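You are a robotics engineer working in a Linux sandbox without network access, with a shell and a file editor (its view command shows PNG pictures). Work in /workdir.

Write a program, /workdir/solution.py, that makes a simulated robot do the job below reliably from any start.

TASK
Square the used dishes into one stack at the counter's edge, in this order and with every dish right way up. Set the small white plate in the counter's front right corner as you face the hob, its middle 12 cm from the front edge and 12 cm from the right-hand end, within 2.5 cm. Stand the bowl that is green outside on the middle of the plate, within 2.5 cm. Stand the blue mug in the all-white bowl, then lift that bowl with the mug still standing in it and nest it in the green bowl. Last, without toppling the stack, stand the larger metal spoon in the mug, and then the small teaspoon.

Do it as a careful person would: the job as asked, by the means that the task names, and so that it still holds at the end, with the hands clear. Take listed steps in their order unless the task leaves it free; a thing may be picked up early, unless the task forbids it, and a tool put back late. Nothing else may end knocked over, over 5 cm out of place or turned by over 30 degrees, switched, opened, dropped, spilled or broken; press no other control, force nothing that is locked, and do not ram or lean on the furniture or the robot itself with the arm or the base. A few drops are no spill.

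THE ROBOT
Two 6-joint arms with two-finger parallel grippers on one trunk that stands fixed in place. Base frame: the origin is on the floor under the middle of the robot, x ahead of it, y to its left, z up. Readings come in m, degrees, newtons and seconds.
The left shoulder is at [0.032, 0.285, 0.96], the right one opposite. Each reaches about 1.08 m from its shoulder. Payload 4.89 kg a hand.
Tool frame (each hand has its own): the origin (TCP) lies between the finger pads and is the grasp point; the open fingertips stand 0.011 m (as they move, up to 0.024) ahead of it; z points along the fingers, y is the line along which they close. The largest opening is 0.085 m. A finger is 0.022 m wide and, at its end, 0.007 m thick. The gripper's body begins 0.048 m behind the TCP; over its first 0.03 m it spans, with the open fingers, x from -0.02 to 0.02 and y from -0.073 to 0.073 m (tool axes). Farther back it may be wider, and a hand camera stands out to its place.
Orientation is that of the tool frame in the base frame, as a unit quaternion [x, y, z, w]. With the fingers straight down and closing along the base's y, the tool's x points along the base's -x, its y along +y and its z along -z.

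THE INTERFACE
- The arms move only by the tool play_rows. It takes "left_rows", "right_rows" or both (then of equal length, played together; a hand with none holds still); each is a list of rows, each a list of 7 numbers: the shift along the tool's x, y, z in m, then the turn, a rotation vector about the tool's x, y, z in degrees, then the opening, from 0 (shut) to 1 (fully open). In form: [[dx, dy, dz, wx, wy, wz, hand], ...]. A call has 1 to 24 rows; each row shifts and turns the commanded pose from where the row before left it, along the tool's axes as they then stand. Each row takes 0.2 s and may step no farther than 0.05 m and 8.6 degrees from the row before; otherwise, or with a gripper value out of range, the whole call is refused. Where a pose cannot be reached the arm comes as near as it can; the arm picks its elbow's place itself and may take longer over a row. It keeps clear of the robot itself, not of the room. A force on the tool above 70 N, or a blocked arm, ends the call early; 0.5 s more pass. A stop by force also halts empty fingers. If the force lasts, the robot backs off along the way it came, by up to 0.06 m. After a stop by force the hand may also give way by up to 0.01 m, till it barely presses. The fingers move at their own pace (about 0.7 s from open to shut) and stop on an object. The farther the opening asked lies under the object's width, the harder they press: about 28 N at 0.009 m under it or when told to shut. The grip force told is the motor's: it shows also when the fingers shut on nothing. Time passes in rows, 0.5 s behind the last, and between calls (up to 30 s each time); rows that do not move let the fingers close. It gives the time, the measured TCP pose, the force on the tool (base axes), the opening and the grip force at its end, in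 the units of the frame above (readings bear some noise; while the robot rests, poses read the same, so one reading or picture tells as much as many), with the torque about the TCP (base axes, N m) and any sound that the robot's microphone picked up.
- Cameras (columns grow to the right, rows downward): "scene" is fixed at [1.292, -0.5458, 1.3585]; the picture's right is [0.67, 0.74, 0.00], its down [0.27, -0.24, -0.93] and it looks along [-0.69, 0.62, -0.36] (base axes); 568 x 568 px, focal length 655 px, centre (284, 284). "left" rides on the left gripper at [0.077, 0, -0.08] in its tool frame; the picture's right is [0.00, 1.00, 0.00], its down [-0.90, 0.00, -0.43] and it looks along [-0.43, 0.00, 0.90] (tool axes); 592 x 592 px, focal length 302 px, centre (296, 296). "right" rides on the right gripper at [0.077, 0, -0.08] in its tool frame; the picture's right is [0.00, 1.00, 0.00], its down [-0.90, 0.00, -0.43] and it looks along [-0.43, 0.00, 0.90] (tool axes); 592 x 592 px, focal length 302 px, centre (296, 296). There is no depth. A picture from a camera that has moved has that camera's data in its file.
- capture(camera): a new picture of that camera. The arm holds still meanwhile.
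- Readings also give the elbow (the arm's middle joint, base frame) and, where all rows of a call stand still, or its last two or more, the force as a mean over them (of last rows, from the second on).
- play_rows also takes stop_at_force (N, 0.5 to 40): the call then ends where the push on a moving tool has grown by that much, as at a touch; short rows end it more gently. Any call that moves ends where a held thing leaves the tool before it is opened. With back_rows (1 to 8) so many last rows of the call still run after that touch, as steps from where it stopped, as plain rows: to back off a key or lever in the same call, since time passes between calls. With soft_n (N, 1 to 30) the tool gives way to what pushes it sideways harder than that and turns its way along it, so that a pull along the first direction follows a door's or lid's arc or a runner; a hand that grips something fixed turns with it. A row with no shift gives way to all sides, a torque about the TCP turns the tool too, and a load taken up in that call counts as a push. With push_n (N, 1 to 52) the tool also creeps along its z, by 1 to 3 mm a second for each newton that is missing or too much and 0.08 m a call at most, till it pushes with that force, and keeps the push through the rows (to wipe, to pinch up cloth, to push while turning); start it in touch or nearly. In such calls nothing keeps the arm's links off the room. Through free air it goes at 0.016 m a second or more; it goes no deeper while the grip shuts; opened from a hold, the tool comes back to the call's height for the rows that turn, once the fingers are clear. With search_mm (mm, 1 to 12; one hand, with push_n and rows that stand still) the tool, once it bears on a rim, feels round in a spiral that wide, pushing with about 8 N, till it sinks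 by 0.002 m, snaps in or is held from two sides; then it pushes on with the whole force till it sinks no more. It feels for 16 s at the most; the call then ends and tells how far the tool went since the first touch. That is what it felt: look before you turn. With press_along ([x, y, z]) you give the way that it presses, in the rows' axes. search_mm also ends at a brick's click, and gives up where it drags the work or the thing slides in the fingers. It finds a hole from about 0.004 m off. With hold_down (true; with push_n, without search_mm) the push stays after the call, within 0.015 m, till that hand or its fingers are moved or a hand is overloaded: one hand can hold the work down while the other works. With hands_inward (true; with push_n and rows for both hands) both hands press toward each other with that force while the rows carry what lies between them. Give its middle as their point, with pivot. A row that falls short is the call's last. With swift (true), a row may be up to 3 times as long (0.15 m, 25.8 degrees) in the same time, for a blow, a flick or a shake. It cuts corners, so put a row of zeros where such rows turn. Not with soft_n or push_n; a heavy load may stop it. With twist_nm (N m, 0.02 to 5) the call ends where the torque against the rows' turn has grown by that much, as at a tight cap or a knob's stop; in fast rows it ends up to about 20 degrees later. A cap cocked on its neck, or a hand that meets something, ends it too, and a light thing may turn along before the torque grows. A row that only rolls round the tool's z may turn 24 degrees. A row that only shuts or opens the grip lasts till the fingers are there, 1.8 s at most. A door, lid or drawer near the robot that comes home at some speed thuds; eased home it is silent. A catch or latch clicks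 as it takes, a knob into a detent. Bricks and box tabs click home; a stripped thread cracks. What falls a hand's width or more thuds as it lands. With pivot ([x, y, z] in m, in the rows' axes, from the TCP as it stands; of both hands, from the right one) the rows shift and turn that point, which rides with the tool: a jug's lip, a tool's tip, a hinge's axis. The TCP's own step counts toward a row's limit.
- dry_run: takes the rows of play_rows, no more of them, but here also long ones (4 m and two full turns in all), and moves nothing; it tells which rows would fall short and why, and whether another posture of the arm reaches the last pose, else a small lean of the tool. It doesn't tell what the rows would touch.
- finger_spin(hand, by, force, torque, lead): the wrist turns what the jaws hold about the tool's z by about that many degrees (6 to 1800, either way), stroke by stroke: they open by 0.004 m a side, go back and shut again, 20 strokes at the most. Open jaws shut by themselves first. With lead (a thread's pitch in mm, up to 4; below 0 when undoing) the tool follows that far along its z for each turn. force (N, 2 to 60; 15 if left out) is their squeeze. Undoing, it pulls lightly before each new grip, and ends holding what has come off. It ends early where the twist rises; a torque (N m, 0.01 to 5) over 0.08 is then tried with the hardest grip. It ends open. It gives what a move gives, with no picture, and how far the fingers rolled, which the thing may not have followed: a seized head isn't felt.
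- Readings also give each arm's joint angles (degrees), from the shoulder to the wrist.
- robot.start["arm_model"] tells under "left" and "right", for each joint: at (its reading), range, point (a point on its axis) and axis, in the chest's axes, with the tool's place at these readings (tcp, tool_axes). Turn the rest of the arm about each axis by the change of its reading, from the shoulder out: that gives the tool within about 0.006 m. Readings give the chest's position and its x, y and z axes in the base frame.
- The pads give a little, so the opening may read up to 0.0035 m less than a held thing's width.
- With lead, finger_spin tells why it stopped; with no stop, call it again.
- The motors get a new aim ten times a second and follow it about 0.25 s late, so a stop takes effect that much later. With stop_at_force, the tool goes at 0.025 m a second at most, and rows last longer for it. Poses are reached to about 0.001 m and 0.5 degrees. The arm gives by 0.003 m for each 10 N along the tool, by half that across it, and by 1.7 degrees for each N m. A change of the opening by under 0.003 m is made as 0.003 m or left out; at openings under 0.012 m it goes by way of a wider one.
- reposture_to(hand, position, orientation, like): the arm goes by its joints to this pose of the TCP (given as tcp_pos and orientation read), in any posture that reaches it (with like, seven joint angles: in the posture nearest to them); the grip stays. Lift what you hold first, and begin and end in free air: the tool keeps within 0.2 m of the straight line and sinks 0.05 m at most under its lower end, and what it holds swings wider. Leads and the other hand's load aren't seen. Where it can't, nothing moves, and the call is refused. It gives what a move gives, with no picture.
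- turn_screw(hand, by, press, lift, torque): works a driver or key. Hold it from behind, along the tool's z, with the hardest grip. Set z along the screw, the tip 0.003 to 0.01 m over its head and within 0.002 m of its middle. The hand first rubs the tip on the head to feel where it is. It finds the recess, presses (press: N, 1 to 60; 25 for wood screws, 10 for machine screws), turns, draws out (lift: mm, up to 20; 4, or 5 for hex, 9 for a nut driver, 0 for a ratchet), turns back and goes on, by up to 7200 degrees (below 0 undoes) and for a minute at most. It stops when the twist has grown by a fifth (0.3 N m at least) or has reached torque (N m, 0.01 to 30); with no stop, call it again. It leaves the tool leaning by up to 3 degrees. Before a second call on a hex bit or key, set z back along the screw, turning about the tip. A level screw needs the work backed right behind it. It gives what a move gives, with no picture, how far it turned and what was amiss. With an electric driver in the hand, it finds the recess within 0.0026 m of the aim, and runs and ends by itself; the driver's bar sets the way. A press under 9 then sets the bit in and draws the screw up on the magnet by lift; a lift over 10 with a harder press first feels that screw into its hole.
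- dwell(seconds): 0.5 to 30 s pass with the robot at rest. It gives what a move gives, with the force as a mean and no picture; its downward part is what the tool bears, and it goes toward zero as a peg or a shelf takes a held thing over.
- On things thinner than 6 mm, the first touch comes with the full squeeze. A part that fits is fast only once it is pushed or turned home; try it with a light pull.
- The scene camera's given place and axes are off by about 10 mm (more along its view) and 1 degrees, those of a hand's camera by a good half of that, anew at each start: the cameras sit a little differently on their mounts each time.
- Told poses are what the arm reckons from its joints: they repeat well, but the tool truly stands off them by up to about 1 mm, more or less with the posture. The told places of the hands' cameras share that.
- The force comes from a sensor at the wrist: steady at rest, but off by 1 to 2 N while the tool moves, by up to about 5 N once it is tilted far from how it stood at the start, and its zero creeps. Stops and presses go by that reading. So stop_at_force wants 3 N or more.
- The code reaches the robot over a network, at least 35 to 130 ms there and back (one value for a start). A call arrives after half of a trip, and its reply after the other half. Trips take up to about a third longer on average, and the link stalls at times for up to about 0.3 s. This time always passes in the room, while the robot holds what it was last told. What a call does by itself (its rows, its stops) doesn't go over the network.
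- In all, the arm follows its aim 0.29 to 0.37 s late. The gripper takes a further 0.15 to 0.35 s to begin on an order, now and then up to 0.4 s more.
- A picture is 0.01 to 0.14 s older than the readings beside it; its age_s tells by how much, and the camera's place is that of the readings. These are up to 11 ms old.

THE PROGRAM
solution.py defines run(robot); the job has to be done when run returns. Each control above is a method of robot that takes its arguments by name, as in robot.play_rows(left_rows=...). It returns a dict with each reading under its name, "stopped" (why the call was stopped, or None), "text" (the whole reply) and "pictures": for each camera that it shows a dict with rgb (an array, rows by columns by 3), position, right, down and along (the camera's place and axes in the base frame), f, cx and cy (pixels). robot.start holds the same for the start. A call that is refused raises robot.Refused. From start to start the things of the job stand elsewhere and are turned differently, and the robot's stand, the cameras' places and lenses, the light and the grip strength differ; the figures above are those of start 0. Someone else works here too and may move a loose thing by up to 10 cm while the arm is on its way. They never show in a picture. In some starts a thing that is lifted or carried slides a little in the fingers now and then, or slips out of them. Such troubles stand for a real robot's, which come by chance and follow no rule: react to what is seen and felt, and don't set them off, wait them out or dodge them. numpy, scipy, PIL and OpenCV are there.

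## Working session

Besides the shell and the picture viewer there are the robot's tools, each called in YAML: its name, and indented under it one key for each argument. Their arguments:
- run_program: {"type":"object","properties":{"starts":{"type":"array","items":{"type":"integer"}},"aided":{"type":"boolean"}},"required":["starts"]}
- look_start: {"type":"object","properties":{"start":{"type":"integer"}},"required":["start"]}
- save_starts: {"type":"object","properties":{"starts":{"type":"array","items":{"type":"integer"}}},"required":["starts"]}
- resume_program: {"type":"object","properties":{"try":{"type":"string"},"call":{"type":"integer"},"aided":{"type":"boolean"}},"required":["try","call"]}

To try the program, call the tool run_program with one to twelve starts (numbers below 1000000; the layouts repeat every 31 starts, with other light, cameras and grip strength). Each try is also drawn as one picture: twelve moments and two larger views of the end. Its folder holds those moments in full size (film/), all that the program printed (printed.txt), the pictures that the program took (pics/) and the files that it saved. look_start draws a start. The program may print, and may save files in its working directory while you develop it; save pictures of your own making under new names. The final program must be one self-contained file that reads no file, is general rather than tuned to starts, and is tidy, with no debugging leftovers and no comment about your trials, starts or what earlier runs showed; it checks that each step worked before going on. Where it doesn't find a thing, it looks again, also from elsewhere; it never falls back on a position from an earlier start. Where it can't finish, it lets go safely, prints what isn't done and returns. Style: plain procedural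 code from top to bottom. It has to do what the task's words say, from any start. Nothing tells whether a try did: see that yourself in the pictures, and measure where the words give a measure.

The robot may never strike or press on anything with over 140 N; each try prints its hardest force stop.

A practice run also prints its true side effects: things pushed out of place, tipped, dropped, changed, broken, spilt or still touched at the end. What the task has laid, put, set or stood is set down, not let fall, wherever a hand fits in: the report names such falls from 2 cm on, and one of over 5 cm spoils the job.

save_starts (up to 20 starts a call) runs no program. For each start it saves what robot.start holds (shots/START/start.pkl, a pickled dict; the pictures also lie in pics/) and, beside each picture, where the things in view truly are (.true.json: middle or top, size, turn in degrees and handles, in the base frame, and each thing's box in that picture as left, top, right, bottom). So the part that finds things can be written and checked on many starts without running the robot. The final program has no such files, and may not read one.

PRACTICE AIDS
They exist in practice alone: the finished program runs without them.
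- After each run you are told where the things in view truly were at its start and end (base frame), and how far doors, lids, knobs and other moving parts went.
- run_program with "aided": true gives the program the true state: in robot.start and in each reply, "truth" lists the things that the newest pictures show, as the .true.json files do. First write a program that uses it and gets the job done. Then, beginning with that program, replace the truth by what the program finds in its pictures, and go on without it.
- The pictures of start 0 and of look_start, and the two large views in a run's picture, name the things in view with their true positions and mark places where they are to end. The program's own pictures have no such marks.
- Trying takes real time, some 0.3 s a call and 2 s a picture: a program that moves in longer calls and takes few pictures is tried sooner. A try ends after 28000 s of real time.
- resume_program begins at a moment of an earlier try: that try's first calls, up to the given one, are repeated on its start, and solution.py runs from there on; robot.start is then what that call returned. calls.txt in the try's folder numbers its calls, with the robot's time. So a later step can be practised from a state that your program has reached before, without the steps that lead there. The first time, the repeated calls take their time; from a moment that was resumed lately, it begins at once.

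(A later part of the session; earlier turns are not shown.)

```bash
cd /workdir && sed -n 1,520p solution.py
```

```text
"""Stack a plate, two bowls, a mug and two spoons in the front right corner of the counter.

Lengths are in metres, angles in degrees and places in the base frame. A dish is known by
the middle of its rim, a spoon by the end of its handle and the heading of its head.
"""
import itertools
from types import SimpleNamespace

import cv2
import numpy as np
from scipy.optimize import least_squares
from scipy.spatial.transform import Rotation, Slerp

X, Y, UP = np.eye(3)
FLAT = X + Y
HANDS = ('left', 'right')

PLATE, GREEN, WHITE, MUG = 'plate', 'green bowl', 'white bowl', 'mug'
SPOON, TEASPOON = 'large spoon', 'teaspoon'
RADIUS = {PLATE: 0.1, GREEN: 0.0743, WHITE: 0.075, MUG: 0.0387}
HEIGHT = {PLATE: 0.02, GREEN: 0.068, WHITE: 0.068, MUG: 0.095}
BOWL_TAPER, BOWL_CURVE, WALL = 0.12, 5.5, 0.005
LENGTH = {SPOON: 0.189, TEASPOON: 0.14}
# A lying spoon from the end of its handle: place, half width and height, in thousandths of its length.
SPOON_SHAPE = np.array([
    [0, 0, 10], [10, 23, 11], [42, 35, 15], [210, 34, 36], [320, 29, 52], [420, 24, 70], [530, 20, 83],
    [645, 19, 88], [677, 25, 82], [698, 53, 76], [720, 72, 74], [741, 86, 72], [783, 100, 70],
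    [831, 105, 68], [889, 97, 66], [931, 83, 65], [974, 58, 64], [995, 30, 63], [1000, 0, 63]]) / 1000


# ---------------------------------------------------------------- geometry

def norm(vectors):
    return np.linalg.norm(vectors, axis=-1)


def dot(a, b):
    return np.sum(a * b, -1)


def unit(vectors):
    return vectors / (norm(vectors)[..., None] + 1e-12)


def turn(axis, angle):
    return Rotation.from_rotvec(np.radians(angle) * unit(np.asarray(axis, float))).as_matrix()


def heading(angle):
    angle = np.radians(angle)
    return np.stack([np.cos(angle), np.sin(angle), 0 * angle], -1)


def bearing(vector):
    return np.degrees(np.arctan2(vector[..., 1], vector[..., 0]))


def wrap(angle):
    return (angle + 180) % 360 - 180


def tool(yaw, pitch=0, roll=0):
    """Tool axes: fingers down, then swung up by pitch towards the heading yaw."""
    return turn(UP, yaw) @ turn(Y, 180 - pitch) @ turn(UP, roll)


# ---------------------------------------------------------------- cameras

def make_view(hand, picture, opening):
    """A picture with the part that the fingers leave free and its log brightness."""
    rgb = picture['rgb'].astype(np.float32)
    smooth = cv2.GaussianBlur(rgb, (0, 0), 0.8)
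    row, column = np.mgrid[:rgb.shape[0], :rgb.shape[1]]
    down = (row - picture['cy']) / picture['f']
    aside = np.abs(column - picture['cx']) / picture['f']
    between = (aside < 4.2 * opening - 0.03) & (down < 0.75)
    beside = (aside > 5.5 * opening + 0.2) & (down < 0.35)
    told = np.column_stack([picture['right'], picture['down'], picture['along']])
    return SimpleNamespace(
        hand=hand, rgb=smooth, free=((down < 0.08) | between | beside).astype(np.float32),
        white=np.log(smooth.min(2) + 12), grey=np.log(smooth.mean(2) + 12),
        told=(np.array(picture['position']), told), eye=np.array(picture['position']), axes=told,
        f=picture['f'], centre=np.array([picture['cx'], picture['cy']]) - 0.5)


def remount(view, mount):
    """Correct a view by how its camera sits: a shift and a rotation vector in camera axes."""
    eye, axes = view.told
    view.eye = eye + axes @ mount[:3]
    view.axes = axes @ Rotation.from_rotvec(mount[3:]).as_matrix()


def project(view, points):
    local = (points - view.eye) @ view.axes
    depth = local[..., 2:]
    return np.where(depth > 0.02, view.centre + view.f * local[..., :2] / np.maximum(depth, 0.02), -99)


def on_level(view, pixels, height):
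    """The points at that height which these pixels show."""
    rays = np.column_stack([(pixels - view.centre) / view.f, np.ones(len(pixels))]) @ view.axes.T
    return view.eye + rays * (height - view.eye[2]) / rays[:, 2:]


def sample(image, pixels):
    """The image's values at an array of pixels (at least 2-D), zero outside it."""
    grid = pixels.reshape(len(pixels), -1, 2).astype(np.float32)
    values = cv2.remap(image, grid, None, cv2.INTER_LINEAR)
    return values.reshape(pixels.shape[:-1] + image.shape[2:])


def seen(view, pixels):
    return sample(view.free, pixels) > 0.99


def level_grid(middle, span, height, step):
    """A square grid of points at one height: rows run along x, columns along y."""
    offsets = np.arange(-span, span + step / 2, step)
    return np.array([middle[0], middle[1], height]) + offsets[:, None, None] * X + offsets[None, :, None] * Y


def matched_pixels(views):
    """Pixels that show the same speck in two views, for all pairs of views."""
    sift = cv2.SIFT_create(nfeatures=2500, contrastThreshold=0.012)
    found = []
    for view in views:
        image = (16 * np.sqrt(view.rgb.mean(2))).clip(0, 255).astype(np.uint8)
        points, codes = sift.detectAndCompute(image, view.free.astype(np.uint8))
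        found.append((np.array([point.pt for point in points]) - 0.25, codes))
    pairs = []
    for i, j in itertools.combinations(range(len(views)), 2):
        if min(len(found[i][0]), len(found[j][0])) < 20 or norm(views[i].eye - views[j].eye) > 0.5:
            continue
        best = cv2.BFMatcher().knnMatch(found[i][1], found[j][1], k=2)
        kept = np.array([(a.queryIdx, a.trainIdx) for a, b in best if a.distance < 0.8 * b.distance])
        if len(kept) >= 12:
            pairs.append((views[i], views[j], found[i][0][kept[:, 0]], found[j][0][kept[:, 1]]))
    return pairs


def calibrate(views):
    """The counter's height, the mounts of both hand cameras and points on the counter, all from its grain."""
    def gaps(pairs, height):
        return [(on_level(a, at_a, height) - on_level(b, at_b, height))[:, :2] for a, b, at_a, at_b in pairs]

    def misfit(guess):
        for view in views:
            remount(view, guess[1:7] if view.hand == 'left' else guess[7:])
        return np.concatenate([np.concatenate(gaps(pairs, guess[0])).ravel() * 1000, guess[1:] * 30])

    matches = matched_pixels(views)
    if not matches:
        return None
    lowest = min(view.eye[2] for view in views)
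    levels = np.arange(lowest - 0.6, lowest - 0.1, 0.005)
    top = max(levels, key=lambda z: np.exp(-(norm(np.concatenate(gaps(matches, z))) / 0.012) ** 2).sum())
    guess = np.r_[top, np.zeros(12)]
    for limit in (0.03, 0.004, 0.0015):
        pairs = []
        for (a, b, at_a, at_b), gap in zip(matches, gaps(matches, guess[0])):
            good = (norm(gap) < limit) & (norm(on_level(a, at_a, guess[0]) - a.eye) < 0.65)
            if good.sum() >= 8:
                pairs.append((a, b, at_a[good], at_b[good]))
        support = [sum(len(at_a) for a, b, at_a, _ in pairs if a.hand == b.hand == hand) for hand in HANDS]
        if min(support) < 80:
            return None
        guess = least_squares(misfit, guess, loss='cauchy', f_scale=limit * 250, x_scale=0.01).x
        misfit(guess)
    grain = np.concatenate([on_level(a, at_a, guess[0]) for a, _, at_a, _ in pairs])
    return guess[0], {'left': guess[1:7], 'right': guess[7:]}, grain


# ---------------------------------------------------------------- finding the corner and the dishes

def find_corner(views, top, grain):
    """The counter's front right corner and the directions of its right-hand end and front edge, or None.

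    Both edges are long, straight steps down to the dark of the counter, just beyond where its grain ends.
    """
    step = 0.002
    grid = level_grid([0.8, 0], 0.7, top, step)
    total, count = np.zeros((2, 2) + grid.shape[:2])
    for view in views:
        pixels = project(view, grid)
        image = cv2.blur(sample(view.grey, pixels), (3, 3))
        valid = cv2.erode(seen(view, pixels).astype(np.uint8), np.ones((9, 9), np.uint8))
        valid *= norm((grid - view.eye) * FLAT) < 1.7 * (view.eye[2] - top)
        for axis in (0, 1):
            drop = np.roll(image, 2, axis) - np.roll(image, -2, axis)
            total[axis] += np.clip(drop, -0.5, 0.5) * valid
            count[axis] += valid
    drops = total / (count + 0.5)
    edges = (drops - np.abs(drops[::-1])).clip(0) * step / 0.5
    fits = []
    for skew in np.arange(-6, 6.1, 0.5):
        inward, along = normals = heading(np.array([skew, skew + 90]))
        corner, lengths = top * UP, []
        for normal, edge in zip(normals, edges):
            offsets = np.percentile(grain @ normal, 1) + np.arange(-0.12, 0.01, step)
            votes = np.histogram(grid @ normal, offsets, weights=edge)[0]
            votes = np.convolve(votes - np.median(votes), np.ones(3) / 3, 'same')
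            corner = corner + (offsets[votes.argmax()] + step / 2) * normal
            lengths.append(votes.max())
        fits.append((lengths, (corner, inward, along)))
    lengths, found = max(fits, key=lambda fit: sum(fit[0]))
    return found if min(lengths) > 0.1 else None


def rim_candidates(views, radius, height, middle, span):
    """The likeliest middles of a bright rim of this size, the best first."""
    step = radius / 30
    grid = level_grid(middle, span + radius + 0.01, height, step)
    offsets = level_grid([0, 0], 34, 0, 1)[..., :2]
    band = np.exp(-0.5 * ((norm(offsets) - 30) / 0.9) ** 2).astype(np.float32)
    band /= band.sum()
    total, count = np.zeros((2,) + grid.shape[:2])
    for view in views:
        pixels = project(view, grid)
        valid = cv2.erode(seen(view, pixels).astype(np.float32), np.ones((5, 5), np.uint8))
        valid *= norm((grid - view.eye) * FLAT) < 1.7 * (view.eye[2] - height) + radius
        slope = np.stack(np.gradient(cv2.GaussianBlur(sample(view.white, pixels), (0, 0), 0.8)), -1)
        slope *= (valid / (norm(slope) + 0.05))[..., None]
        for axis in (0, 1):
            inward = (-band * unit(offsets)[..., axis]).astype(np.float32)
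            total += cv2.filter2D(slope[..., axis], -1, inward, borderType=cv2.BORDER_CONSTANT)
        count += cv2.filter2D(valid, -1, band, borderType=cv2.BORDER_CONSTANT)
    score = total / (count + 0.5)
    peaks = (score == cv2.dilate(score, np.ones((21, 21)))) & (score > 0.12)
    peaks &= norm(grid[..., :2] - middle[:2]) < span
    return grid[peaks][np.argsort(-score[peaks])][:6]


def wall_radius(name, depth):
    """A dish's outer radius at a depth below its rim."""
    return RADIUS[name] - (name in (GREEN, WHITE)) * (BOWL_TAPER * depth + BOWL_CURVE * depth ** 2)


def ring(name, depth=0.0, margin=0.0):
    """Points round a dish at a depth (one, or one for each point), from the middle of its rim."""
    depth = np.reshape(depth, (-1, 1))
    return (wall_radius(name, depth) + margin) * heading(np.arange(0, 360, 3)) - depth * UP


def placed(points, pose):
    """Points of a dish whose pose is the middle of its rim and a small tilt about x and y in radians."""
    return pose[:3] + Rotation.from_rotvec([pose[3], pose[4], 0]).apply(points)


def relative(point, pose):
    return Rotation.from_rotvec([-pose[3], -pose[4], 0]).apply(point - pose[:3])


def white_outline(view, name, pose):
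    """Where the white of a dish ends as a camera sees it: at the rim, or on the white bowl's outer wall."""
    if name != WHITE:
        return ring(name)
    eye = relative(view.eye, pose)
    beyond = np.maximum(unit(ring(name)) @ eye - RADIUS[name] - BOWL_TAPER * eye[2], 0)
    return ring(name, np.clip(np.sqrt(eye[2] ** 2 + beyond / BOWL_CURVE) - eye[2], 0, 0.045))


def rim_edges(view, name, pose, reach):
    """Where the picture darkens outwards within reach of the outline: its points, their pixels and normals."""
    outline = white_outline(view, name, pose)
    pixels = project(view, placed(outline, pose))
    along = unit(np.roll(pixels, -1, 0) - np.roll(pixels, 1, 0))
    normals = along[:, ::-1] * [1, -1]
    normals *= np.sign(np.sum(normals * (pixels - pixels.mean(0))))
    width = np.maximum(2.0, reach * view.f / norm(placed(outline, pose) - view.eye))
    offsets = np.linspace(-1, 1, 41) * width[:, None]
    line = pixels[:, None] + offsets[..., None] * normals[:, None]
    inner, outer = (sample(view.white, line + shift * normals[:, None]) for shift in (-0.8, 0.8))
    drop = np.exp(inner) - np.exp(outer)
    index, peak = np.arange(len(pixels)), drop.argmax(1)
    visible = seen(view, line[:, ::10]).all(1) & seen(view, line[:, -1:] + 2 * normals[:, None])[:, 0]
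    good = visible & (peak > 0) & (peak < 40) & ((inner - outer)[index, peak] > 0.035)
    return outline[good], line[index, peak][good], normals[good], visible.sum()


def fit_rim(views, name, middle, loose, tilt, axis=UP, least=70, pinches=np.zeros((0, 3))):
    """Fit a dish's rim to the pictures. Its height may give by about loose and its tilt by tilt degrees.

    The wall of a held dish is kept in the pinches of the fingers.
    Returns its middle, its axis and the share of its outline in view (of least points in 120, if fewer
    are in view) that the pictures bear out.
    """
    start = np.r_[middle, np.cross(UP, axis)[:2]]
    stiffness = 2 / np.array([1, 1, loose, np.radians(tilt), np.radians(tilt)])

    def misfit(pose):
        return np.concatenate([dot(project(view, placed(points, pose)) - pixels, normals)
                               for view, (points, pixels, normals, _) in zip(views, edges) if len(points)])

    def off_wall(pose):
        points = relative(pinches, pose)
        return norm(points[:, :2]) - wall_radius(name, -points[:, 2]) + WALL / 2

    def cost(pose, scale):
        off = misfit(pose) / scale
        return np.r_[np.sign(off) * np.sqrt(np.log1p(off ** 2)), (pose - start) * stiffness, off_wall(pose) * 2000]

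    pose = start
    for reach, scale in ((0.008, 4.0), (0.004, 2.0), (0.002, 1.0)):
        edges = [rim_edges(view, name, pose, reach) for view in views]
        if sum(len(edge[0]) for edge in edges) < 20:
            return SimpleNamespace(middle=np.array(middle), axis=UP, support=0.0)
        pose = least_squares(cost, pose, args=(scale,), x_scale=[1, 1, 1, 10, 10], max_nfev=20).x
    support = np.sum(np.abs(misfit(pose)) < 1.2) / max(least, sum(edge[3] for edge in edges))
    return SimpleNamespace(middle=pose[:3], axis=placed(UP, pose) - pose[:3], support=support)


def is_blue(rgb):
    return (rgb[..., 2] > 1.45 * rgb[..., 0] + 4) & (rgb[..., 2] > 1.3 * rgb[..., 1] + 3)


def is_green(rgb):
    return (rgb[..., 1] > 1.45 * rgb[..., 0] + 4) & (rgb[..., 1] > 1.3 * rgb[..., 2] + 4)


def wall_share(views, name, middle, coloured):
    """The share of a dish's outer wall that has this colour, or None if no view shows the wall."""
    points = middle + ring(name, 0.014)
    normals = unit(np.cross(np.cross(UP, ring(name)), ring(name, 0.012) - ring(name, 0.016)))
    colours = []
    for view in views:
        facing = dot(unit(view.eye - points), normals) > 0.22
        pixels = project(view, points)[:, None]
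        colours.extend(coloured(sample(view.rgb, pixels))[facing & seen(view, pixels)[:, 0], 0])
    return np.mean(colours) if len(colours) >= 8 else None


def handle_bearing(views, middle, expected):
    """The heading of the mug's handle: where it is seen, or else where the mug hides it."""
    angles = np.arange(0, 360, 4)
    bow = [(0.050, 0.019), (0.058, 0.019), (0.066, 0.024), (0.071, 0.035), (0.069, 0.05), (0.06, 0.065)]
    points = np.stack([middle + out * heading(angles) - below * UP for out, below in bow], 1)
    rim = middle + ring(MUG, margin=0.003)
    votes, count = np.zeros((2, len(angles)))
    for view in views:
        body = project(view, np.vstack([rim, rim - HEIGHT[MUG] * UP]))
        if body.min() == -99:
            continue
        clear = view.free.copy()
        cv2.fillConvexPoly(clear, cv2.convexHull(body.astype(np.int32)), 0)
        pixels = project(view, points)
        valid = sample(clear, pixels) > 0.99
        votes += (is_blue(sample(view.rgb, pixels)) & valid).sum(1)
        count += valid.sum(1)
    score = (votes + 0.6 + 0.1 * np.cos(np.radians(angles - expected))) / (count + 2)
    return angles[sum(np.roll(score, shift) for shift in (-1, 0, 1)).argmax()]


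# ---------------------------------------------------------------- finding the spoons

def spoon_outline(name):
    """Points round a spoon (x towards its head, z up), their outward normals, and the part of each.

    Parts 0 and 1 are the two sides of the handle, 2 and 3 those of the head.
    """
    loop = np.vstack([SPOON_SHAPE, SPOON_SHAPE[-2::-1] * [1, -1, 1]]) * LENGTH[name]
    run = np.r_[0, np.cumsum(norm(np.diff(loop, axis=0)))]
    points, before, after = (
        np.column_stack([np.interp((np.arange(80) + shift) * run[-1] / 80, run, part) for part in loop.T])
        for shift in (0.5, 0.2, 0.8))
    parts = 2 * (points[:, 0] > 0.68 * LENGTH[name]) + (points[:, 1] < 0)
    return points, unit(np.cross(UP, after - before)), parts


def outline_contrast(view, points, normals):
    """How sharply the picture changes across an outline (0 to 1), best if darker outside, and where it shows."""
    gap = normals * norm(points - view.eye)[..., None] * 1.3 / view.f
    pixels = [project(view, points + shift * gap) for shift in (-1, 1, 3)]
    inner, outer, beyond = (sample(view.grey, at) for at in pixels)
    drop = np.maximum(inner - outer, 0.6 * (outer - inner))
    valid = seen(view, pixels[2])
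    return drop / (drop + np.abs(outer - beyond) + 0.12) * valid, valid


def fit_spoon(view, name, end, yaw, reach=0.006):
    """Fit a lying spoon to a picture: the end of its handle, its heading and how well it fits."""
    points, normals, parts = spoon_outline(name)
    member = (parts[:, None] == np.arange(4)).astype(float)
    half = LENGTH[name] / 2
    middle = end + half * heading(yaw)
    steps = np.array(list(itertools.product(np.linspace(-1, 1, 9), repeat=3)))
    for size in (reach, reach / 3, reach / 9):
        yaws = yaw + np.degrees(steps[:, 2] * size / half)
        middles = middle + steps * FLAT * size
        axes = np.stack([heading(yaws), heading(yaws + 90), np.tile(UP, (len(yaws), 1))], 1)
        outline = middles[:, None] + (points - half * X) @ axes
        total, count = outline_contrast(view, outline, normals @ axes)
        score = (total @ member / np.maximum(count @ member, 0.8 * member.sum(0))).prod(1) ** 0.25
        middle, yaw = middles[score.argmax()], yaws[score.argmax()]
    return SimpleNamespace(end=middle - half * heading(yaw), yaw=wrap(yaw), score=score.max())


def spot_spoon(view, name, middle, span):
    """The best fit of a spoon that lies on the counter within span of a place on it."""
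    step, pad, levels = 0.002, 52, np.array([0.004, 0.009, 0.014])
    fields = []
    for level in levels:
        grid = level_grid(middle, span + pad * step, middle[2] + level, step)
        pixels = project(view, grid)
        valid = cv2.erode(seen(view, pixels).astype(np.float32), np.ones((5, 5), np.uint8))
        slope = np.array(np.gradient(cv2.GaussianBlur(sample(view.grey, pixels), (0, 0), 0.7)))
        fields.append(valid * slope / (1.5 * np.hypot(*slope) + 0.12))
    points, normals, parts = spoon_outline(name)
    layers = np.abs(points[:, 2:] - levels).argmin(1)
    inner = grid[pad:-pad, pad:-pad]
    size, guesses = len(inner), []
    for yaw in range(0, 360, 3):
        cells = np.rint((points - LENGTH[name] / 2 * X) @ turn(UP, yaw).T / step).astype(int) + pad
        sums = np.zeros((4, size, size), np.float32)
        for (i, j, _), (nx, ny, _), layer, part in zip(cells, (normals @ turn(UP, yaw).T).tolist(), layers, parts):
            slope = fields[layer][:, i:i + size, j:j + size]
            sums[part] -= nx * slope[0] + ny * slope[1]
        score = (sums.clip(0) + 1).prod(0)
        guesses.append((score.max(), yaw, inner.reshape(-1, 3)[score.argmax()] - levels[-1] * UP))
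    fits = []
    while guesses and len(fits) < 8:
        _, yaw, at = max(guesses, key=lambda guess: guess[0])
        fits.append(fit_spoon(view, name, at - LENGTH[name] / 2 * heading(yaw), yaw))
        guesses = [guess for guess in guesses if abs(wrap(guess[1] - yaw)) > 10]
    return max(fits, key=lambda fit: fit.score)


def straight_edges(view, mouth):
    """For each degree round the mug, how clearly a straight edge leads over its rim and down into it."""
    angle, skew, lean = np.array(list(itertools.product(range(360), range(-45, 46, 3), (35, 15)))).T
    shaft = np.tan(np.radians(lean))[:, None] * heading(angle + skew) + UP
    rise = np.linspace(-0.033, np.where(lean > 25, 0.02, 0.045), 30, axis=1)
    pixels = project(view, mouth + 0.032 * heading(angle)[:, None] + rise[..., None] * shaft[:, None])
    along = unit(pixels[:, -1:] - pixels[:, :1])
    slope = sample(np.dstack(np.gradient(view.grey)[::-1]), pixels)
    edge = np.abs(dot(slope, along[..., ::-1] * [1, -1])) - 2 * np.abs(dot(slope, along))
    score = (np.clip(edge / 0.03, 0, 1) * ~is_blue(sample(view.rgb, pixels))).mean(1)
    return score.reshape(360, -1).max(1)


def spoon_handles(view, mouth):
    """The headings of the spoons' handles in a picture from above the mug.

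    A handle breaks the ring of the rim and has a straight edge. A wide break is two handles side by side.
    """
    angles, straight = np.arange(360), straight_edges(view, mouth)
    across = mouth + np.linspace(0.03, 0.044, 15)[:, None] * heading(angles)[:, None]
    steps = np.diff(sample(view.white, project(view, across)), axis=1)
    usual = np.median([np.roll(steps, shift, 0) for shift in range(-36, 37, 3)], axis=0)
    whole = np.mean([np.roll((dot(steps, usual) + 0.003) / (dot(usual, usual) + 0.003), shift)
                     for shift in range(-3, 4)], axis=0)
    found = []
    while whole.min() < 0.35:
        off = np.abs(wrap(angles - whole.argmin()))
        if whole.min() > -0.4 and straight[off <= 10].max() > 0.48:
            found += [whole.argmin()] * (2 if np.sum(whole[off < 24] < 0.4) > 17 else 1)
        whole[off < 24] = 1
    return found


# ---------------------------------------------------------------- the arms and the room they need

SHOULDER = np.array([0.06, -0.42, 0.96])
JOINT_RANGE = np.array([[-170, 170], [-95, 112], [8, 160], [-20, 230], [12, 146], [-175, 175]])
CAMERA = np.array([0.077, 0, -0.08])
FINGERTIP, WRIST = 0.0237, 0.242
# The hand as balls in tool axes: x, y, z and radius. The first six are the fingers and knuckles.
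HAND_BALLS = np.array([
    [0, 0.012, 0.012, 0.011], [0, -0.012, 0.012, 0.011], [0, 0.024, -0.025, 0.016], [0, -0.024, -0.025, 0.016],
    [0, 0.048, -0.063, 0.02], [0, -0.048, -0.063, 0.02], [0, 0, -0.09, 0.04], [0, 0, -0.13, 0.045],
    [0, 0, -0.18, 0.045], [0.08, 0, -0.095, 0.03]])
ARM_RADII = np.array([0.055, 0.055, 0.055, 0.045, 0.045, 0.06, 0.07, 0.055, 0.07, 0.08])
# Room left for whatever else stands at the back: from this far behind the front edge, this high.
BACK_ROOM = np.array([[0, 0], [0.29, 0.032], [0.41, 0.085], [0.41, 0.19]])


class Trouble(Exception):
    """Something went wrong that a fresh try at the step may mend."""


def posture(hand, pos, rot):
    """Joint angles for tool poses (nan out of reach), and the middles of balls that cover hand and arm."""
    flip = np.array([1, -1 if hand == 'left' else 1, 1])
    palm = pos[..., None, :] + np.einsum('...ij,kj->...ki', rot, HAND_BALLS[:, :3])
    thumb, finger = rot[..., 0] * flip, rot[..., 2] * flip
    wrist = pos * flip - WRIST * finger - SHOULDER
    with np.errstate(invalid='ignore'):
        swivel = bearing(wrist) - np.degrees(np.arcsin(0.134 / norm(wrist * FLAT)))
        ahead, aside = heading(swivel), heading(swivel + 90)
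        dip = np.arctan2(-dot(finger, ahead), -finger[..., 2])
        out, high = dot(wrist, ahead) - 0.1 * np.cos(dip), wrist[..., 2] + 0.1 * np.sin(dip)
        bend = np.arccos((out ** 2 + high ** 2 - 0.425 ** 2 - 0.392 ** 2) / (2 * 0.425 * 0.392))
        sway = np.arccos(dot(finger, aside))
    lean = np.arctan2(out, high) - np.arctan2(0.392 * np.sin(bend), 0.425 + 0.392 * np.cos(bend))
    forward = np.cos(dip) * dot(thumb, ahead) - np.sin(dip) * thumb[..., 2]
    upward = np.sin(dip) * dot(thumb, ahead) + np.cos(dip) * thumb[..., 2]
    roll = np.arctan2(np.sin(sway) * dot(thumb, aside) + np.cos(sway) * upward, -forward)
    angles = np.degrees(np.stack([np.radians(swivel), lean, bend, lean + bend - dip, sway, roll], -1))
    elbow = 0.425 * (np.sin(lean)[..., None] * ahead + np.cos(lean)[..., None] * UP)
    cuff, offset = out[..., None] * ahead + high[..., None] * UP, 0.136 * aside
    links = [wrist, cuff + offset, cuff, (2 * cuff + elbow) / 3, (cuff + 2 * elbow) / 3, elbow,
             elbow + offset, elbow / 2 + offset, offset, 0 * offset]
    return angles, np.concatenate([palm, (np.stack(links, -2) + SHOULDER) * flip], -2)


def other(hand):
    return HANDS[hand == 'left']


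def rest_pose(hand):
    return np.array([0.36, 0.8 if hand == 'left' else -0.8, 1.2]), tool(0)


def other_pose(w, hand):
    """Where the other hand stands while this one works."""
    return tcp(w, other(hand)) if w.helper else rest_pose(other(hand))


def freedom(angles, balls, others):
    """How far postures are from the joints' ends in degrees, or -1 where the robot would touch itself."""
    radii = np.r_[HAND_BALLS[:, 3], ARM_RADII]
```

run_program:
  starts: [51,54,55,58,60,88]

```text
start 51: the program ran to its end; ended at 356 s after 143 calls; force stops 0; side effects: none; picture: runs/043_start51/film.png
truly, at the start (base frame, m): side plate middle [0.48, -0.104, 0.92], turned 88.0 degrees; counter front strip top [0.535, 0.7, 0.91], turned -90.0 degrees; scrap bowl middle [0.7, 0.14, 0.944], turned -90.0 degrees; mug middle [0.73, -0.27, 0.957], turned 126.0 degrees; cereal bowl middle [0.5, 0.13, 0.944], turned 14.0 degrees; spoon middle [0.563, 0.605, 0.919], turned 151.0 degrees; teaspoon middle [0.525, 0.431, 0.917], turned -122.0 degrees; front right knob middle [0.71, 0.4, 0.93], turned to 0.0 degrees (shut 0.0, open 240.0); back right knob middle [0.71, 0.51, 0.93], turned to 0.0 degrees (shut 0.0, open 240.0)
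truly, at the end (base frame, m): side plate middle [0.519, -0.275, 0.92], turned 87.0 degrees; counter front strip top [0.535, 0.7, 0.91], turned -90.0 degrees; scrap bowl middle [0.519, -0.273, 0.95], turned -90.0 degrees; mug middle [0.508, -0.27, 1.0], turned 153.0 degrees; cereal bowl middle [0.521, -0.275, 0.975], turned 12.0 degrees; spoon middle [0.543, -0.301, 1.031], turned 130.0 degrees; teaspoon middle [0.518, -0.311, 1.026], turned 100.0 degrees
truly, parts that move: front right knob turns from 0 (shut) to 240 (open) degrees: 0 at the start, 0 to 0 on the way, 0 at the end; back right knob turns from 0 (shut) to 240 (open) degrees: 0 at the start, 0 to 0 on the way, 0 at the end; oven temperature dial turns from 0 (shut) to 260 (open) degrees: 0 at the start, 0 to 0 on the way, 0 at the end; warming knob turns from 0 (shut) to 240 (open) degrees: 0 at the start, 0 to 0 on the way, 0 at the end; second utensil unit drawer slides from 0 (shut) to 475 (open) mm: 0 at the start, 0 to 0 on the way, 0 at the end; back left knob turns from 0 (shut) to 240 (open) degrees: 0 at the start, 0 to 0 on the way, 0 at the end; oven mode dial turns from 0 (shut) to 270 (open) degrees: 0 at the start, 0 to 0 on the way, 0 at the end
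The stack stands in the corner with both spoons in the mug.

start 54: the program ran to its end; ended at 372 s after 144 calls; force stops 0; side effects: none; picture: runs/043_start54/film.png
truly, at the start (base frame, m): side plate middle [0.491, -0.051, 0.92], turned -96.0 degrees; counter front strip top [0.535, 0.65, 0.91], turned -90.0 degrees; scrap bowl middle [0.711, 0.143, 0.944], turned -89.0 degrees; mug middle [0.749, -0.334, 0.957], turned -59.0 degrees; cereal bowl middle [0.515, 0.15, 0.944], turned -90.0 degrees; spoon middle [0.612, 0.55, 0.919], turned 105.0 degrees; teaspoon middle [0.535, 0.29, 0.917], turned -90.0 degrees
truly, at the end (base frame, m): side plate middle [0.52, -0.325, 0.92], turned -96.0 degrees; counter front strip top [0.535, 0.65, 0.91], turned -90.0 degrees; scrap bowl middle [0.52, -0.324, 0.95], turned -89.0 degrees; mug middle [0.534, -0.33, 1.001], turned -24.0 degrees; cereal bowl middle [0.523, -0.323, 0.975], turned -89.0 degrees; spoon middle [0.54, -0.339, 1.037], turned 145.0 degrees; teaspoon middle [0.512, -0.356, 1.025], turned 59.0 degrees
truly, parts that move: back left knob turns from 0 (shut) to 240 (open) degrees: 0 at the start, 0 to 0 on the way, 0 at the end; front right knob turns from 0 (shut) to 240 (open) degrees: 0 at the start, 0 to 0 on the way, 0 at the end; back right knob turns from 0 (shut) to 240 (open) degrees: 0 at the start, 0 to 0 on the way, 0 at the end; top utensil unit drawer slides from 0 (shut) to 475 (open) mm: 0 at the start, 0 to 0 on the way, 0 at the end; oven temperature dial turns from 0 (shut) to 260 (open) degrees: 0 at the start, 0 to 0 on the way, 0 at the end; warming knob turns from 0 (shut) to 240 (open) degrees: 0 at the start, 0 to 0 on the way, 0 at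 the end; oven mode dial turns from 0 (shut) to 270 (open) degrees: 0 at the start, 0 to 0 on the way, 0 at the end; front left knob turns from 0 (shut) to 240 (open) degrees: 0 at the start, 0 to 0 on the way, 0 at the end
The stack stands in the corner with both spoons in the mug.

start 55: the program ran to its end; ended at 421 s after 174 calls; force stops 0; side effects: none; picture: runs/043_start55/film.png
truly, at the start (base frame, m): side plate middle [0.626, -0.003, 0.92], turned 8.0 degrees; scrap bowl middle [0.747, 0.269, 0.944], turned -97.0 degrees; mug middle [0.901, -0.198, 0.957], turned -85.0 degrees; cereal bowl middle [0.565, 0.25, 0.944], turned -90.0 degrees; spoon middle [0.646, 0.545, 0.919], turned 36.0 degrees; teaspoon middle [0.59, 0.424, 0.917], turned -170.0 degrees
truly, at the end (base frame, m): side plate middle [0.573, -0.228, 0.92], turned 5.0 degrees; scrap bowl middle [0.574, -0.226, 0.95], turned -98.0 degrees; mug middle [0.585, -0.232, 1.002], turned -8.0 degrees; cereal bowl middle [0.575, -0.225, 0.975], turned -90.0 degrees; spoon middle [0.594, -0.244, 1.036], turned 160.0 degrees; teaspoon middle [0.572, -0.266, 1.023], turned 91.0 degrees
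truly, parts that move: front right knob turns from 0 (shut) to 240 (open) degrees: 0 at the start, 0 to 0 on the way, 0 at the end; back right knob turns from 0 (shut) to 240 (open) degrees: 0 at the start, 0 to 0 on the way, 0 at the end; oven temperature dial turns from 0 (shut) to 260 (open) degrees: 0 at the start, 0 to 0 on the way, 0 at the end; top utensil unit drawer slides from 0 (shut) to 475 (open) mm: 0 at the start, 0 to 0 on the way, 0 at the end; warming knob turns from 0 (shut) to 240 (open) degrees: 0 at the start, 0 to 0 on the way, 0 at the end; store cupboard door turns from 0 (shut) to 108 (open) degrees: 0 at the start, 0 to 0 on the way, 0 at the end; second utensil unit drawer slides from 0 (shut) to 475 (open) mm: 0 at the start, 0 to 0 on the way, 0 at the end
Trouble: the large spoon slipped out of the fingers.
Trouble: the large spoon slipped out of the fingers.
The stack stands in the corner with both spoons in the mug.

start 58: the program ran to its end; ended at 356 s after 144 calls; force stops 0; side effects: none; picture: runs/043_start58/film.png
truly, at the start (base frame, m): side plate middle [0.526, -0.095, 0.92], turned 8.0 degrees; counter front strip top [0.485, 0.7, 0.91], turned -90.0 degrees; scrap bowl middle [0.65, 0.14, 0.944], turned -90.0 degrees; mug middle [0.86, -0.344, 0.957], turned -100.0 degrees; cereal bowl middle [0.465, 0.2, 0.944], turned -90.0 degrees; spoon middle [0.488, 0.564, 0.919], turned 67.0 degrees; teaspoon middle [0.442, 0.366, 0.917], turned 40.0 degrees
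truly, at the end (base frame, m): side plate middle [0.472, -0.279, 0.92], turned 9.0 degrees; counter front strip top [0.485, 0.7, 0.91], turned -90.0 degrees; scrap bowl middle [0.472, -0.279, 0.95], turned -90.0 degrees; mug middle [0.464, -0.289, 1.001], turned -146.0 degrees; cereal bowl middle [0.473, -0.279, 0.975], turned -89.0 degrees; spoon middle [0.477, -0.31, 1.034], turned 83.0 degrees; teaspoon middle [0.506, -0.302, 1.024], turned 138.0 degrees; back left knob middle [0.66, 0.89, 0.93], turned to 0.0 degrees (shut 0.0, open 240.0); warming knob middle [0.66, 0.7, 0.93], turned to 0.0 degrees (shut 0.0, open 240.0); front left knob middle [0.66, 1.0, 0.93], turned to 0.0 degrees (shut 0.0, open 240.0)
truly, parts that move: back left knob turns from 0 (shut) to 240 (open) degrees: 0 at the start, 0 to 0 on the way, 0 at the end; warming knob turns from 0 (shut) to 240 (open) degrees: 0 at the start, 0 to 0 on the way, 0 at the end; front right knob turns from 0 (shut) to 240 (open) degrees: 0 at the start, 0 to 0 on the way, 0 at the end; top utensil unit drawer slides from 0 (shut) to 475 (open) mm: 0 at the start, 0 to 0 on the way, 0 at the end; back right knob turns from 0 (shut) to 240 (open) degrees: 0 at the start, 0 to 0 on the way, 0 at the end; oven mode dial turns from 0 (shut) to 270 (open) degrees: 0 at the start, 0 to 0 on the way, 0 at the end; oven temperature dial turns from 0 (shut) to 260 (open) degrees: 0 at the start, 0 to 0 on the way, 0 at the end; front left knob turns from 0 (shut) to 240 (open) degrees: 0 at the start, 0 to 0 on the way, 0 at the end
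The stack stands in the corner with both spoons in the mug.

start 60: the program ran to its end; ended at 365 s after 147 calls; force stops 0; side effects: none; picture: runs/043_start60/film.png
truly, at the start (base frame, m): side plate middle [0.535, 0.03, 0.92], turned -90.0 degrees; counter front strip top [0.535, 0.75, 0.91], turned -90.0 degrees; scrap bowl middle [0.71, 0.306, 0.944], turned -97.0 degrees; mug middle [0.826, -0.274, 0.957], turned -34.0 degrees; cereal bowl middle [0.515, 0.25, 0.944], turned -90.0 degrees; spoon middle [0.521, 0.642, 0.919], turned -61.0 degrees; teaspoon middle [0.46, 0.44, 0.917], turned -10.0 degrees
truly, at the end (base frame, m): side plate middle [0.52, -0.222, 0.92], turned -103.0 degrees; counter front strip top [0.535, 0.75, 0.91], turned -90.0 degrees; scrap bowl middle [0.521, -0.222, 0.95], turned -99.0 degrees; mug middle [0.536, -0.224, 1.001], turned -14.0 degrees; cereal bowl middle [0.524, -0.222, 0.975], turned -88.0 degrees; spoon middle [0.547, -0.216, 1.036], turned 179.0 degrees; teaspoon middle [0.54, -0.24, 1.03], turned 179.0 degrees; oven mode dial middle [0.393, 0.92, 0.816], turned to 0.0 degrees (shut 0.0, open 270.0); oven temperature dial middle [0.393, 0.58, 0.816], turned to 0.0 degrees (shut 0.0, open 260.0); warming knob middle [0.71, 0.75, 0.93], turned to 0.0 degrees (shut 0.0, open 240.0)
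truly, parts that move: oven mode dial turns from 0 (shut) to 270 (open) degrees: 0 at the start, 0 to 0 on the way, 0 at the end; oven temperature dial turns from 0 (shut) to 260 (open) degrees: 0 at the start, 0 to 0 on the way, 0 at the end; warming knob turns from 0 (shut) to 240 (open) degrees: 0 at the start, 0 to 0 on the way, 0 at the end; front right knob turns from 0 (shut) to 240 (open) degrees: 0 at the start, 0 to 0 on the way, 0 at the end; top utensil unit drawer slides from 0 (shut) to 475 (open) mm: 0 at the start, 0 to 0 on the way, 0 at the end; back right knob turns from 0 (shut) to 240 (open) degrees: 0 at the start, 0 to 0 on the way, 0 at the end; second utensil unit drawer slides from 0 (shut) to 475 (open) mm: 0 at the start, 0 to 0 on the way, 0 at the end; back left knob turns from 0 (shut) to 240 (open) degrees: 0 at the start, 0 to 0 on the way, 0 at the end
The stack stands in the corner with both spoons in the mug.

start 88: the program ran to its end; ended at 360 s after 149 calls; force stops 0; side effects: none; picture: runs/043_start88/film.png
truly, at the start (base frame, m): side plate middle [0.545, -0.197, 0.92], turned -99.0 degrees; counter front strip top [0.585, 0.7, 0.91], turned -90.0 degrees; scrap bowl middle [0.747, 0.254, 0.944], turned -94.0 degrees; mug middle [0.952, -0.271, 0.957], turned -39.0 degrees; cereal bowl middle [0.538, 0.153, 0.944], turned 80.0 degrees; spoon middle [0.639, 0.554, 0.919], turned 15.0 degrees; teaspoon middle [0.532, 0.388, 0.917], turned -143.0 degrees
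truly, at the end (base frame, m): side plate middle [0.569, -0.275, 0.92], turned -100.0 degrees; counter front strip top [0.585, 0.7, 0.91], turned -90.0 degrees; scrap bowl middle [0.569, -0.274, 0.95], turned -94.0 degrees; mug middle [0.582, -0.284, 1.001], turned -38.0 degrees; cereal bowl middle [0.572, -0.277, 0.975], turned 80.0 degrees; spoon middle [0.598, -0.279, 1.038], turned 150.0 degrees; teaspoon middle [0.589, -0.288, 1.029], turned -161.0 degrees; oven mode dial middle [0.443, 0.87, 0.816], turned to 0.0 degrees (shut 0.0, open 270.0)
truly, parts that move: oven mode dial turns from 0 (shut) to 270 (open) degrees: 0 at the start, 0 to 0 on the way, 0 at the end; front right knob turns from 0 (shut) to 240 (open) degrees: 0 at the start, 0 to 0 on the way, 0 at the end; back right knob turns from 0 (shut) to 240 (open) degrees: 0 at the start, 0 to 0 on the way, 0 at the end; oven temperature dial turns from 0 (shut) to 260 (open) degrees: 0 at the start, 0 to 0 on the way, 0 at the end; top utensil unit drawer slides from 0 (shut) to 475 (open) mm: 0 at the start, 0 to 0 on the way, 0 at the end; warming knob turns from 0 (shut) to 240 (open) degrees: 0 at the start, 0 to 0 on the way, 0 at the end; back left knob turns from 0 (shut) to 240 (open) degrees: 0 at the start, 0 to 0 on the way, 0 at the end; store cupboard door turns from 0 (shut) to 108 (open) degrees: 0 at the start, 0 to 0 on the way, 0 at the end
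The stack stands in the corner with both spoons in the mug.
```

run_program:
  starts: [93,96,99,102,105,108]

```text
start 93: the program ran to its end; ended at 347 s after 145 calls; force stops 0; side effects: none; picture: runs/044_start93/film.png
truly, at the start (base frame, m): side plate middle [0.532, -0.024, 0.92], turned -172.0 degrees; counter front strip top [0.585, 0.7, 0.91], turned -90.0 degrees; scrap bowl middle [0.75, 0.151, 0.944], turned 101.0 degrees; mug middle [0.886, -0.247, 0.957], turned -3.0 degrees; cereal bowl middle [0.565, 0.2, 0.944], turned -90.0 degrees; spoon middle [0.618, 0.637, 0.919], turned 148.0 degrees; teaspoon middle [0.546, 0.396, 0.917], turned 72.0 degrees
truly, at the end (base frame, m): side plate middle [0.57, -0.276, 0.92], turned -172.0 degrees; counter front strip top [0.585, 0.7, 0.91], turned -90.0 degrees; scrap bowl middle [0.57, -0.275, 0.95], turned 101.0 degrees; mug middle [0.585, -0.275, 1.001], turned 13.0 degrees; cereal bowl middle [0.573, -0.276, 0.975], turned -89.0 degrees; spoon middle [0.598, -0.285, 1.036], turned 165.0 degrees; teaspoon middle [0.582, -0.31, 1.026], turned 114.0 degrees
truly, parts that move: front right knob turns from 0 (shut) to 240 (open) degrees: 0 at the start, 0 to 0 on the way, 0 at the end; back right knob turns from 0 (shut) to 240 (open) degrees: 0 at the start, 0 to 0 on the way, 0 at the end; oven temperature dial turns from 0 (shut) to 260 (open) degrees: 0 at the start, 0 to 0 on the way, 0 at the end; top utensil unit drawer slides from 0 (shut) to 475 (open) mm: 0 at the start, 0 to 0 on the way, 0 at the end; warming knob turns from 0 (shut) to 240 (open) degrees: 0 at the start, 0 to 0 on the way, 0 at the end; store cupboard door turns from 0 (shut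) to 108 (open) degrees: 0 at the start, 0 to 0 on the way, 0 at the end; oven mode dial turns from 0 (shut) to 270 (open) degrees: 0 at the start, 0 to 0 on the way, 0 at the end; second utensil unit drawer slides from 0 (shut) to 475 (open) mm: 0 at the start, 0 to 0 on the way, 0 at the end
The stack stands in the corner with both spoons in the mug.

start 96: the program ran to its end; ended at 369 s after 154 calls; force stops 0; side effects: none; picture: runs/044_start96/film.png
truly, at the start (base frame, m): side plate middle [0.517, -0.024, 0.92], turned 78.0 degrees; counter front strip top [0.535, 0.75, 0.91], turned -90.0 degrees; scrap bowl middle [0.7, 0.19, 0.944], turned -90.0 degrees; mug middle [0.781, -0.189, 0.957], turned -14.0 degrees; cereal bowl middle [0.46, 0.214, 0.944], turned 80.0 degrees; spoon middle [0.476, 0.505, 0.919], turned 176.0 degrees; teaspoon middle [0.567, 0.394, 0.917], turned -36.0 degrees
truly, at the end (base frame, m): side plate middle [0.52, -0.229, 0.92], turned 78.0 degrees; counter front strip top [0.535, 0.75, 0.91], turned -90.0 degrees; scrap bowl middle [0.52, -0.227, 0.95], turned -89.0 degrees; mug middle [0.534, -0.23, 1.002], turned -9.0 degrees; cereal bowl middle [0.522, -0.226, 0.975], turned 82.0 degrees; spoon middle [0.543, -0.235, 1.038], turned 147.0 degrees; teaspoon middle [0.521, -0.259, 1.027], turned 80.0 degrees; warming knob middle [0.71, 0.75, 0.93], turned to 0.0 degrees (shut 0.0, open 240.0)
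truly, parts that move: oven temperature dial turns from 0 (shut) to 260 (open) degrees: 0 at the start, 0 to 0 on the way, 0 at the end; warming knob turns from 0 (shut) to 240 (open) degrees: 0 at the start, 0 to 0 on the way, 0 at the end; front right knob turns from 0 (shut) to 240 (open) degrees: 0 at the start, 0 to 0 on the way, 0 at the end; top utensil unit drawer slides from 0 (shut) to 475 (open) mm: 0 at the start, 0 to 0 on the way, 0 at the end; back right knob turns from 0 (shut) to 240 (open) degrees: 0 at the start, 0 to 0 on the way, 0 at the end; second utensil unit drawer slides from 0 (shut) to 475 (open) mm: 0 at the start, 0 to 0 on the way, 0 at the end; back left knob turns from 0 (shut) to 240 (open) degrees: 0 at the start, 0 to 0 on the way, 0 at the end
Trouble: the teaspoon slipped out of the fingers.
The stack stands in the corner with both spoons in the mug.

start 99: the program ran to its end; ended at 374 s after 156 calls; force stops 0; side effects: none; picture: runs/044_start99/film.png
truly, at the start (base frame, m): side plate middle [0.544, -0.108, 0.92], turned -171.0 degrees; counter front strip top [0.585, 0.65, 0.91], turned -90.0 degrees; scrap bowl middle [0.75, 0.155, 0.944], turned -103.0 degrees; mug middle [0.96, -0.372, 0.957], turned -44.0 degrees; cereal bowl middle [0.527, 0.333, 0.944], turned -76.0 degrees; spoon middle [0.641, 0.515, 0.919], turned -152.0 degrees; teaspoon middle [0.69, 0.361, 0.917], turned -75.0 degrees; front right knob middle [0.76, 0.35, 0.93], turned to 0.0 degrees (shut 0.0, open 240.0); back right knob middle [0.76, 0.46, 0.93], turned to 0.0 degrees (shut 0.0, open 240.0); oven temperature dial middle [0.443, 0.48, 0.816], turned to 0.0 degrees (shut 0.0, open 260.0)
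truly, at the end (base frame, m): side plate middle [0.572, -0.327, 0.92], turned -171.0 degrees; counter front strip top [0.585, 0.65, 0.91], turned -90.0 degrees; scrap bowl middle [0.573, -0.325, 0.95], turned -105.0 degrees; mug middle [0.586, -0.33, 1.001], turned -12.0 degrees; cereal bowl middle [0.575, -0.325, 0.975], turned -77.0 degrees; spoon middle [0.595, -0.334, 1.037], turned 162.0 degrees; teaspoon middle [0.577, -0.36, 1.026], turned 96.0 degrees
truly, parts that move: front right knob turns from 0 (shut) to 240 (open) degrees: 0 at the start, 0 to 0 on the way, 0 at the end; back right knob turns from 0 (shut) to 240 (open) degrees: 0 at the start, 0 to 0 on the way, 0 at the end; oven temperature dial turns from 0 (shut) to 260 (open) degrees: 0 at the start, 0 to 0 on the way, 0 at the end; warming knob turns from 0 (shut) to 240 (open) degrees: 0 at the start, 0 to 0 on the way, 0 at the end; back left knob turns from 0 (shut) to 240 (open) degrees: 0 at the start, 0 to 0 on the way, 0 at the end; store cupboard door turns from 0 (shut) to 108 (open) degrees: 0 at the start, 0 to 0 on the way, 0 at the end; top utensil unit drawer slides from 0 (shut) to 475 (open) mm: 0 at the start, 0 to 0 on the way, 0 at the end; oven mode dial turns from 0 (shut) to 270 (open) degrees: 0 at the start, 0 to 0 on the way, 0 at the end
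The stack stands in the corner with both spoons in the mug.

start 102: the program ran to its end; ended at 380 s after 158 calls; force stops 0; side effects: none; picture: runs/044_start102/film.png
truly, at the start (base frame, m): side plate middle [0.44, -0.02, 0.92], turned 92.0 degrees; counter front strip top [0.485, 0.75, 0.91], turned -90.0 degrees; scrap bowl middle [0.65, 0.19, 0.944], turned -90.0 degrees; mug middle [0.876, -0.26, 0.957], turned -76.0 degrees; cereal bowl middle [0.473, 0.194, 0.944], turned 14.0 degrees; spoon middle [0.432, 0.645, 0.919], turned 44.0 degrees; teaspoon middle [0.403, 0.43, 0.917], turned -20.0 degrees; spoon rest middle [0.765, -0.065, 0.924], turned 3.0 degrees
truly, at the end (base frame, m): side plate middle [0.47, -0.226, 0.92], turned 92.0 degrees; counter front strip top [0.485, 0.75, 0.91], turned -90.0 degrees; scrap bowl middle [0.469, -0.225, 0.95], turned -90.0 degrees; mug middle [0.485, -0.229, 1.0], turned -19.0 degrees; cereal bowl middle [0.472, -0.225, 0.975], turned 20.0 degrees; spoon middle [0.491, -0.213, 1.035], turned -160.0 degrees; teaspoon middle [0.485, -0.246, 1.029], turned 178.0 degrees
truly, parts that move: warming knob turns from 0 (shut) to 240 (open) degrees: 0 at the start, 0 to 0 on the way, 0 at the end; oven temperature dial turns from 0 (shut) to 260 (open) degrees: 0 at the start, 0 to 0 on the way, 0 at the end; front right knob turns from 0 (shut) to 240 (open) degrees: 0 at the start, 0 to 0 on the way, 0 at the end; top utensil unit drawer slides from 0 (shut) to 475 (open) mm: 0 at the start, 0 to 0 on the way, 0 at the end; back right knob turns from 0 (shut) to 240 (open) degrees: 0 at the start, 0 to 0 on the way, 0 at the end; back left knob turns from 0 (shut) to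 240 (open) degrees: 0 at the start, 0 to 0 on the way, 0 at the end; oven mode dial turns from 0 (shut) to 270 (open) degrees: 0 at the start, 0 to 0 on the way, 0 at the end; oven door turns from 0 (shut) to 88 (open) degrees: -0 at the start, -0 to -0 on the way, -0 at the end
Trouble: the large spoon slipped out of the fingers.
The stack stands in the corner with both spoons in the mug.

start 105: the program ran to its end; ended at 357 s after 147 calls; force stops 0; side effects: none; picture: runs/044_start105/film.png
truly, at the start (base frame, m): side plate middle [0.51, -0.055, 0.92], turned -6.0 degrees; counter front strip top [0.535, 0.75, 0.91], turned -90.0 degrees; scrap bowl middle [0.698, 0.25, 0.944], turned -108.0 degrees; mug middle [0.795, -0.247, 0.957], turned -46.0 degrees; cereal bowl middle [0.495, 0.179, 0.944], turned -90.0 degrees; spoon middle [0.508, 0.573, 0.919], turned -131.0 degrees; teaspoon middle [0.535, 0.39, 0.917], turned -90.0 degrees
truly, at the end (base frame, m): side plate middle [0.52, -0.23, 0.92], turned -5.0 degrees; counter front strip top [0.535, 0.75, 0.91], turned -90.0 degrees; scrap bowl middle [0.519, -0.23, 0.95], turned -107.0 degrees; mug middle [0.53, -0.235, 1.002], turned -17.0 degrees; cereal bowl middle [0.519, -0.23, 0.975], turned -90.0 degrees; spoon middle [0.519, -0.259, 1.037], turned 104.0 degrees; teaspoon middle [0.541, -0.243, 1.03], turned 132.0 degrees; oven temperature dial middle [0.393, 0.58, 0.816], turned to 0.0 degrees (shut 0.0, open 260.0)
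truly, parts that move: oven temperature dial turns from 0 (shut) to 260 (open) degrees: 0 at the start, 0 to 0 on the way, 0 at the end; warming knob turns from 0 (shut) to 240 (open) degrees: 0 at the start, 0 to 0 on the way, 0 at the end; front right knob turns from 0 (shut) to 240 (open) degrees: 0 at the start, 0 to 0 on the way, 0 at the end; top utensil unit drawer slides from 0 (shut) to 475 (open) mm: 0 at the start, 0 to 0 on the way, 0 at the end; back right knob turns from 0 (shut) to 240 (open) degrees: 0 at the start, 0 to 0 on the way, 0 at the end; second utensil unit drawer slides from 0 (shut) to 475 (open) mm: 0 at the start, 0 to 0 on the way, 0 at the end; back left knob turns from 0 (shut) to 240 (open) degrees: 0 at the start, 0 to 0 on the way, 0 at the end
The stack stands in the corner with both spoons in the mug.

start 108: the program ran to its end; ended at 352 s after 144 calls; force stops 0; side effects: none; picture: runs/044_start108/film.png
truly, at the start (base frame, m): side plate middle [0.523, -0.052, 0.92], turned 2.0 degrees; counter front strip top [0.535, 0.7, 0.91], turned -90.0 degrees; scrap bowl middle [0.685, 0.208, 0.944], turned -3.0 degrees; mug middle [0.696, -0.23, 0.957], turned 178.0 degrees; cereal bowl middle [0.515, 0.2, 0.944], turned -90.0 degrees; spoon middle [0.536, 0.603, 0.919], turned -116.0 degrees; teaspoon middle [0.508, 0.337, 0.917], turned 9.0 degrees; front right knob middle [0.71, 0.4, 0.93], turned to 0.0 degrees (shut 0.0, open 240.0); back right knob middle [0.71, 0.51, 0.93], turned to 0.0 degrees (shut 0.0, open 240.0)
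truly, at the end (base frame, m): side plate middle [0.521, -0.28, 0.92], turned 2.0 degrees; counter front strip top [0.535, 0.7, 0.91], turned -90.0 degrees; scrap bowl middle [0.522, -0.281, 0.95], turned -5.0 degrees; mug middle [0.51, -0.284, 1.001], turned 175.0 degrees; cereal bowl middle [0.523, -0.284, 0.975], turned -90.0 degrees; spoon middle [0.521, -0.31, 1.035], turned 75.0 degrees; teaspoon middle [0.557, -0.302, 1.025], turned 174.0 degrees; oven mode dial middle [0.393, 0.87, 0.816], turned to 0.0 degrees (shut 0.0, open 270.0)
truly, parts that move: front right knob turns from 0 (shut) to 240 (open) degrees: 0 at the start, 0 to 0 on the way, 0 at the end; back right knob turns from 0 (shut) to 240 (open) degrees: 0 at the start, 0 to 0 on the way, 0 at the end; oven mode dial turns from 0 (shut) to 270 (open) degrees: 0 at the start, 0 to 0 on the way, 0 at the end; top utensil unit drawer slides from 0 (shut) to 475 (open) mm: 0 at the start, 0 to 0 on the way, 0 at the end; oven temperature dial turns from 0 (shut) to 260 (open) degrees: 0 at the start, 0 to 0 on the way, 0 at the end; warming knob turns from 0 (shut) to 240 (open) degrees: 0 at the start, 0 to 0 on the way, 0 at the end; store cupboard door turns from 0 (shut) to 108 (open) degrees: 0 at the start, 0 to 0 on the way, 0 at the end; second utensil unit drawer slides from 0 (shut) to 475 (open) mm: 0 at the start, 0 to 0 on the way, 0 at the end
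The stack stands in the corner with both spoons in the mug.
```

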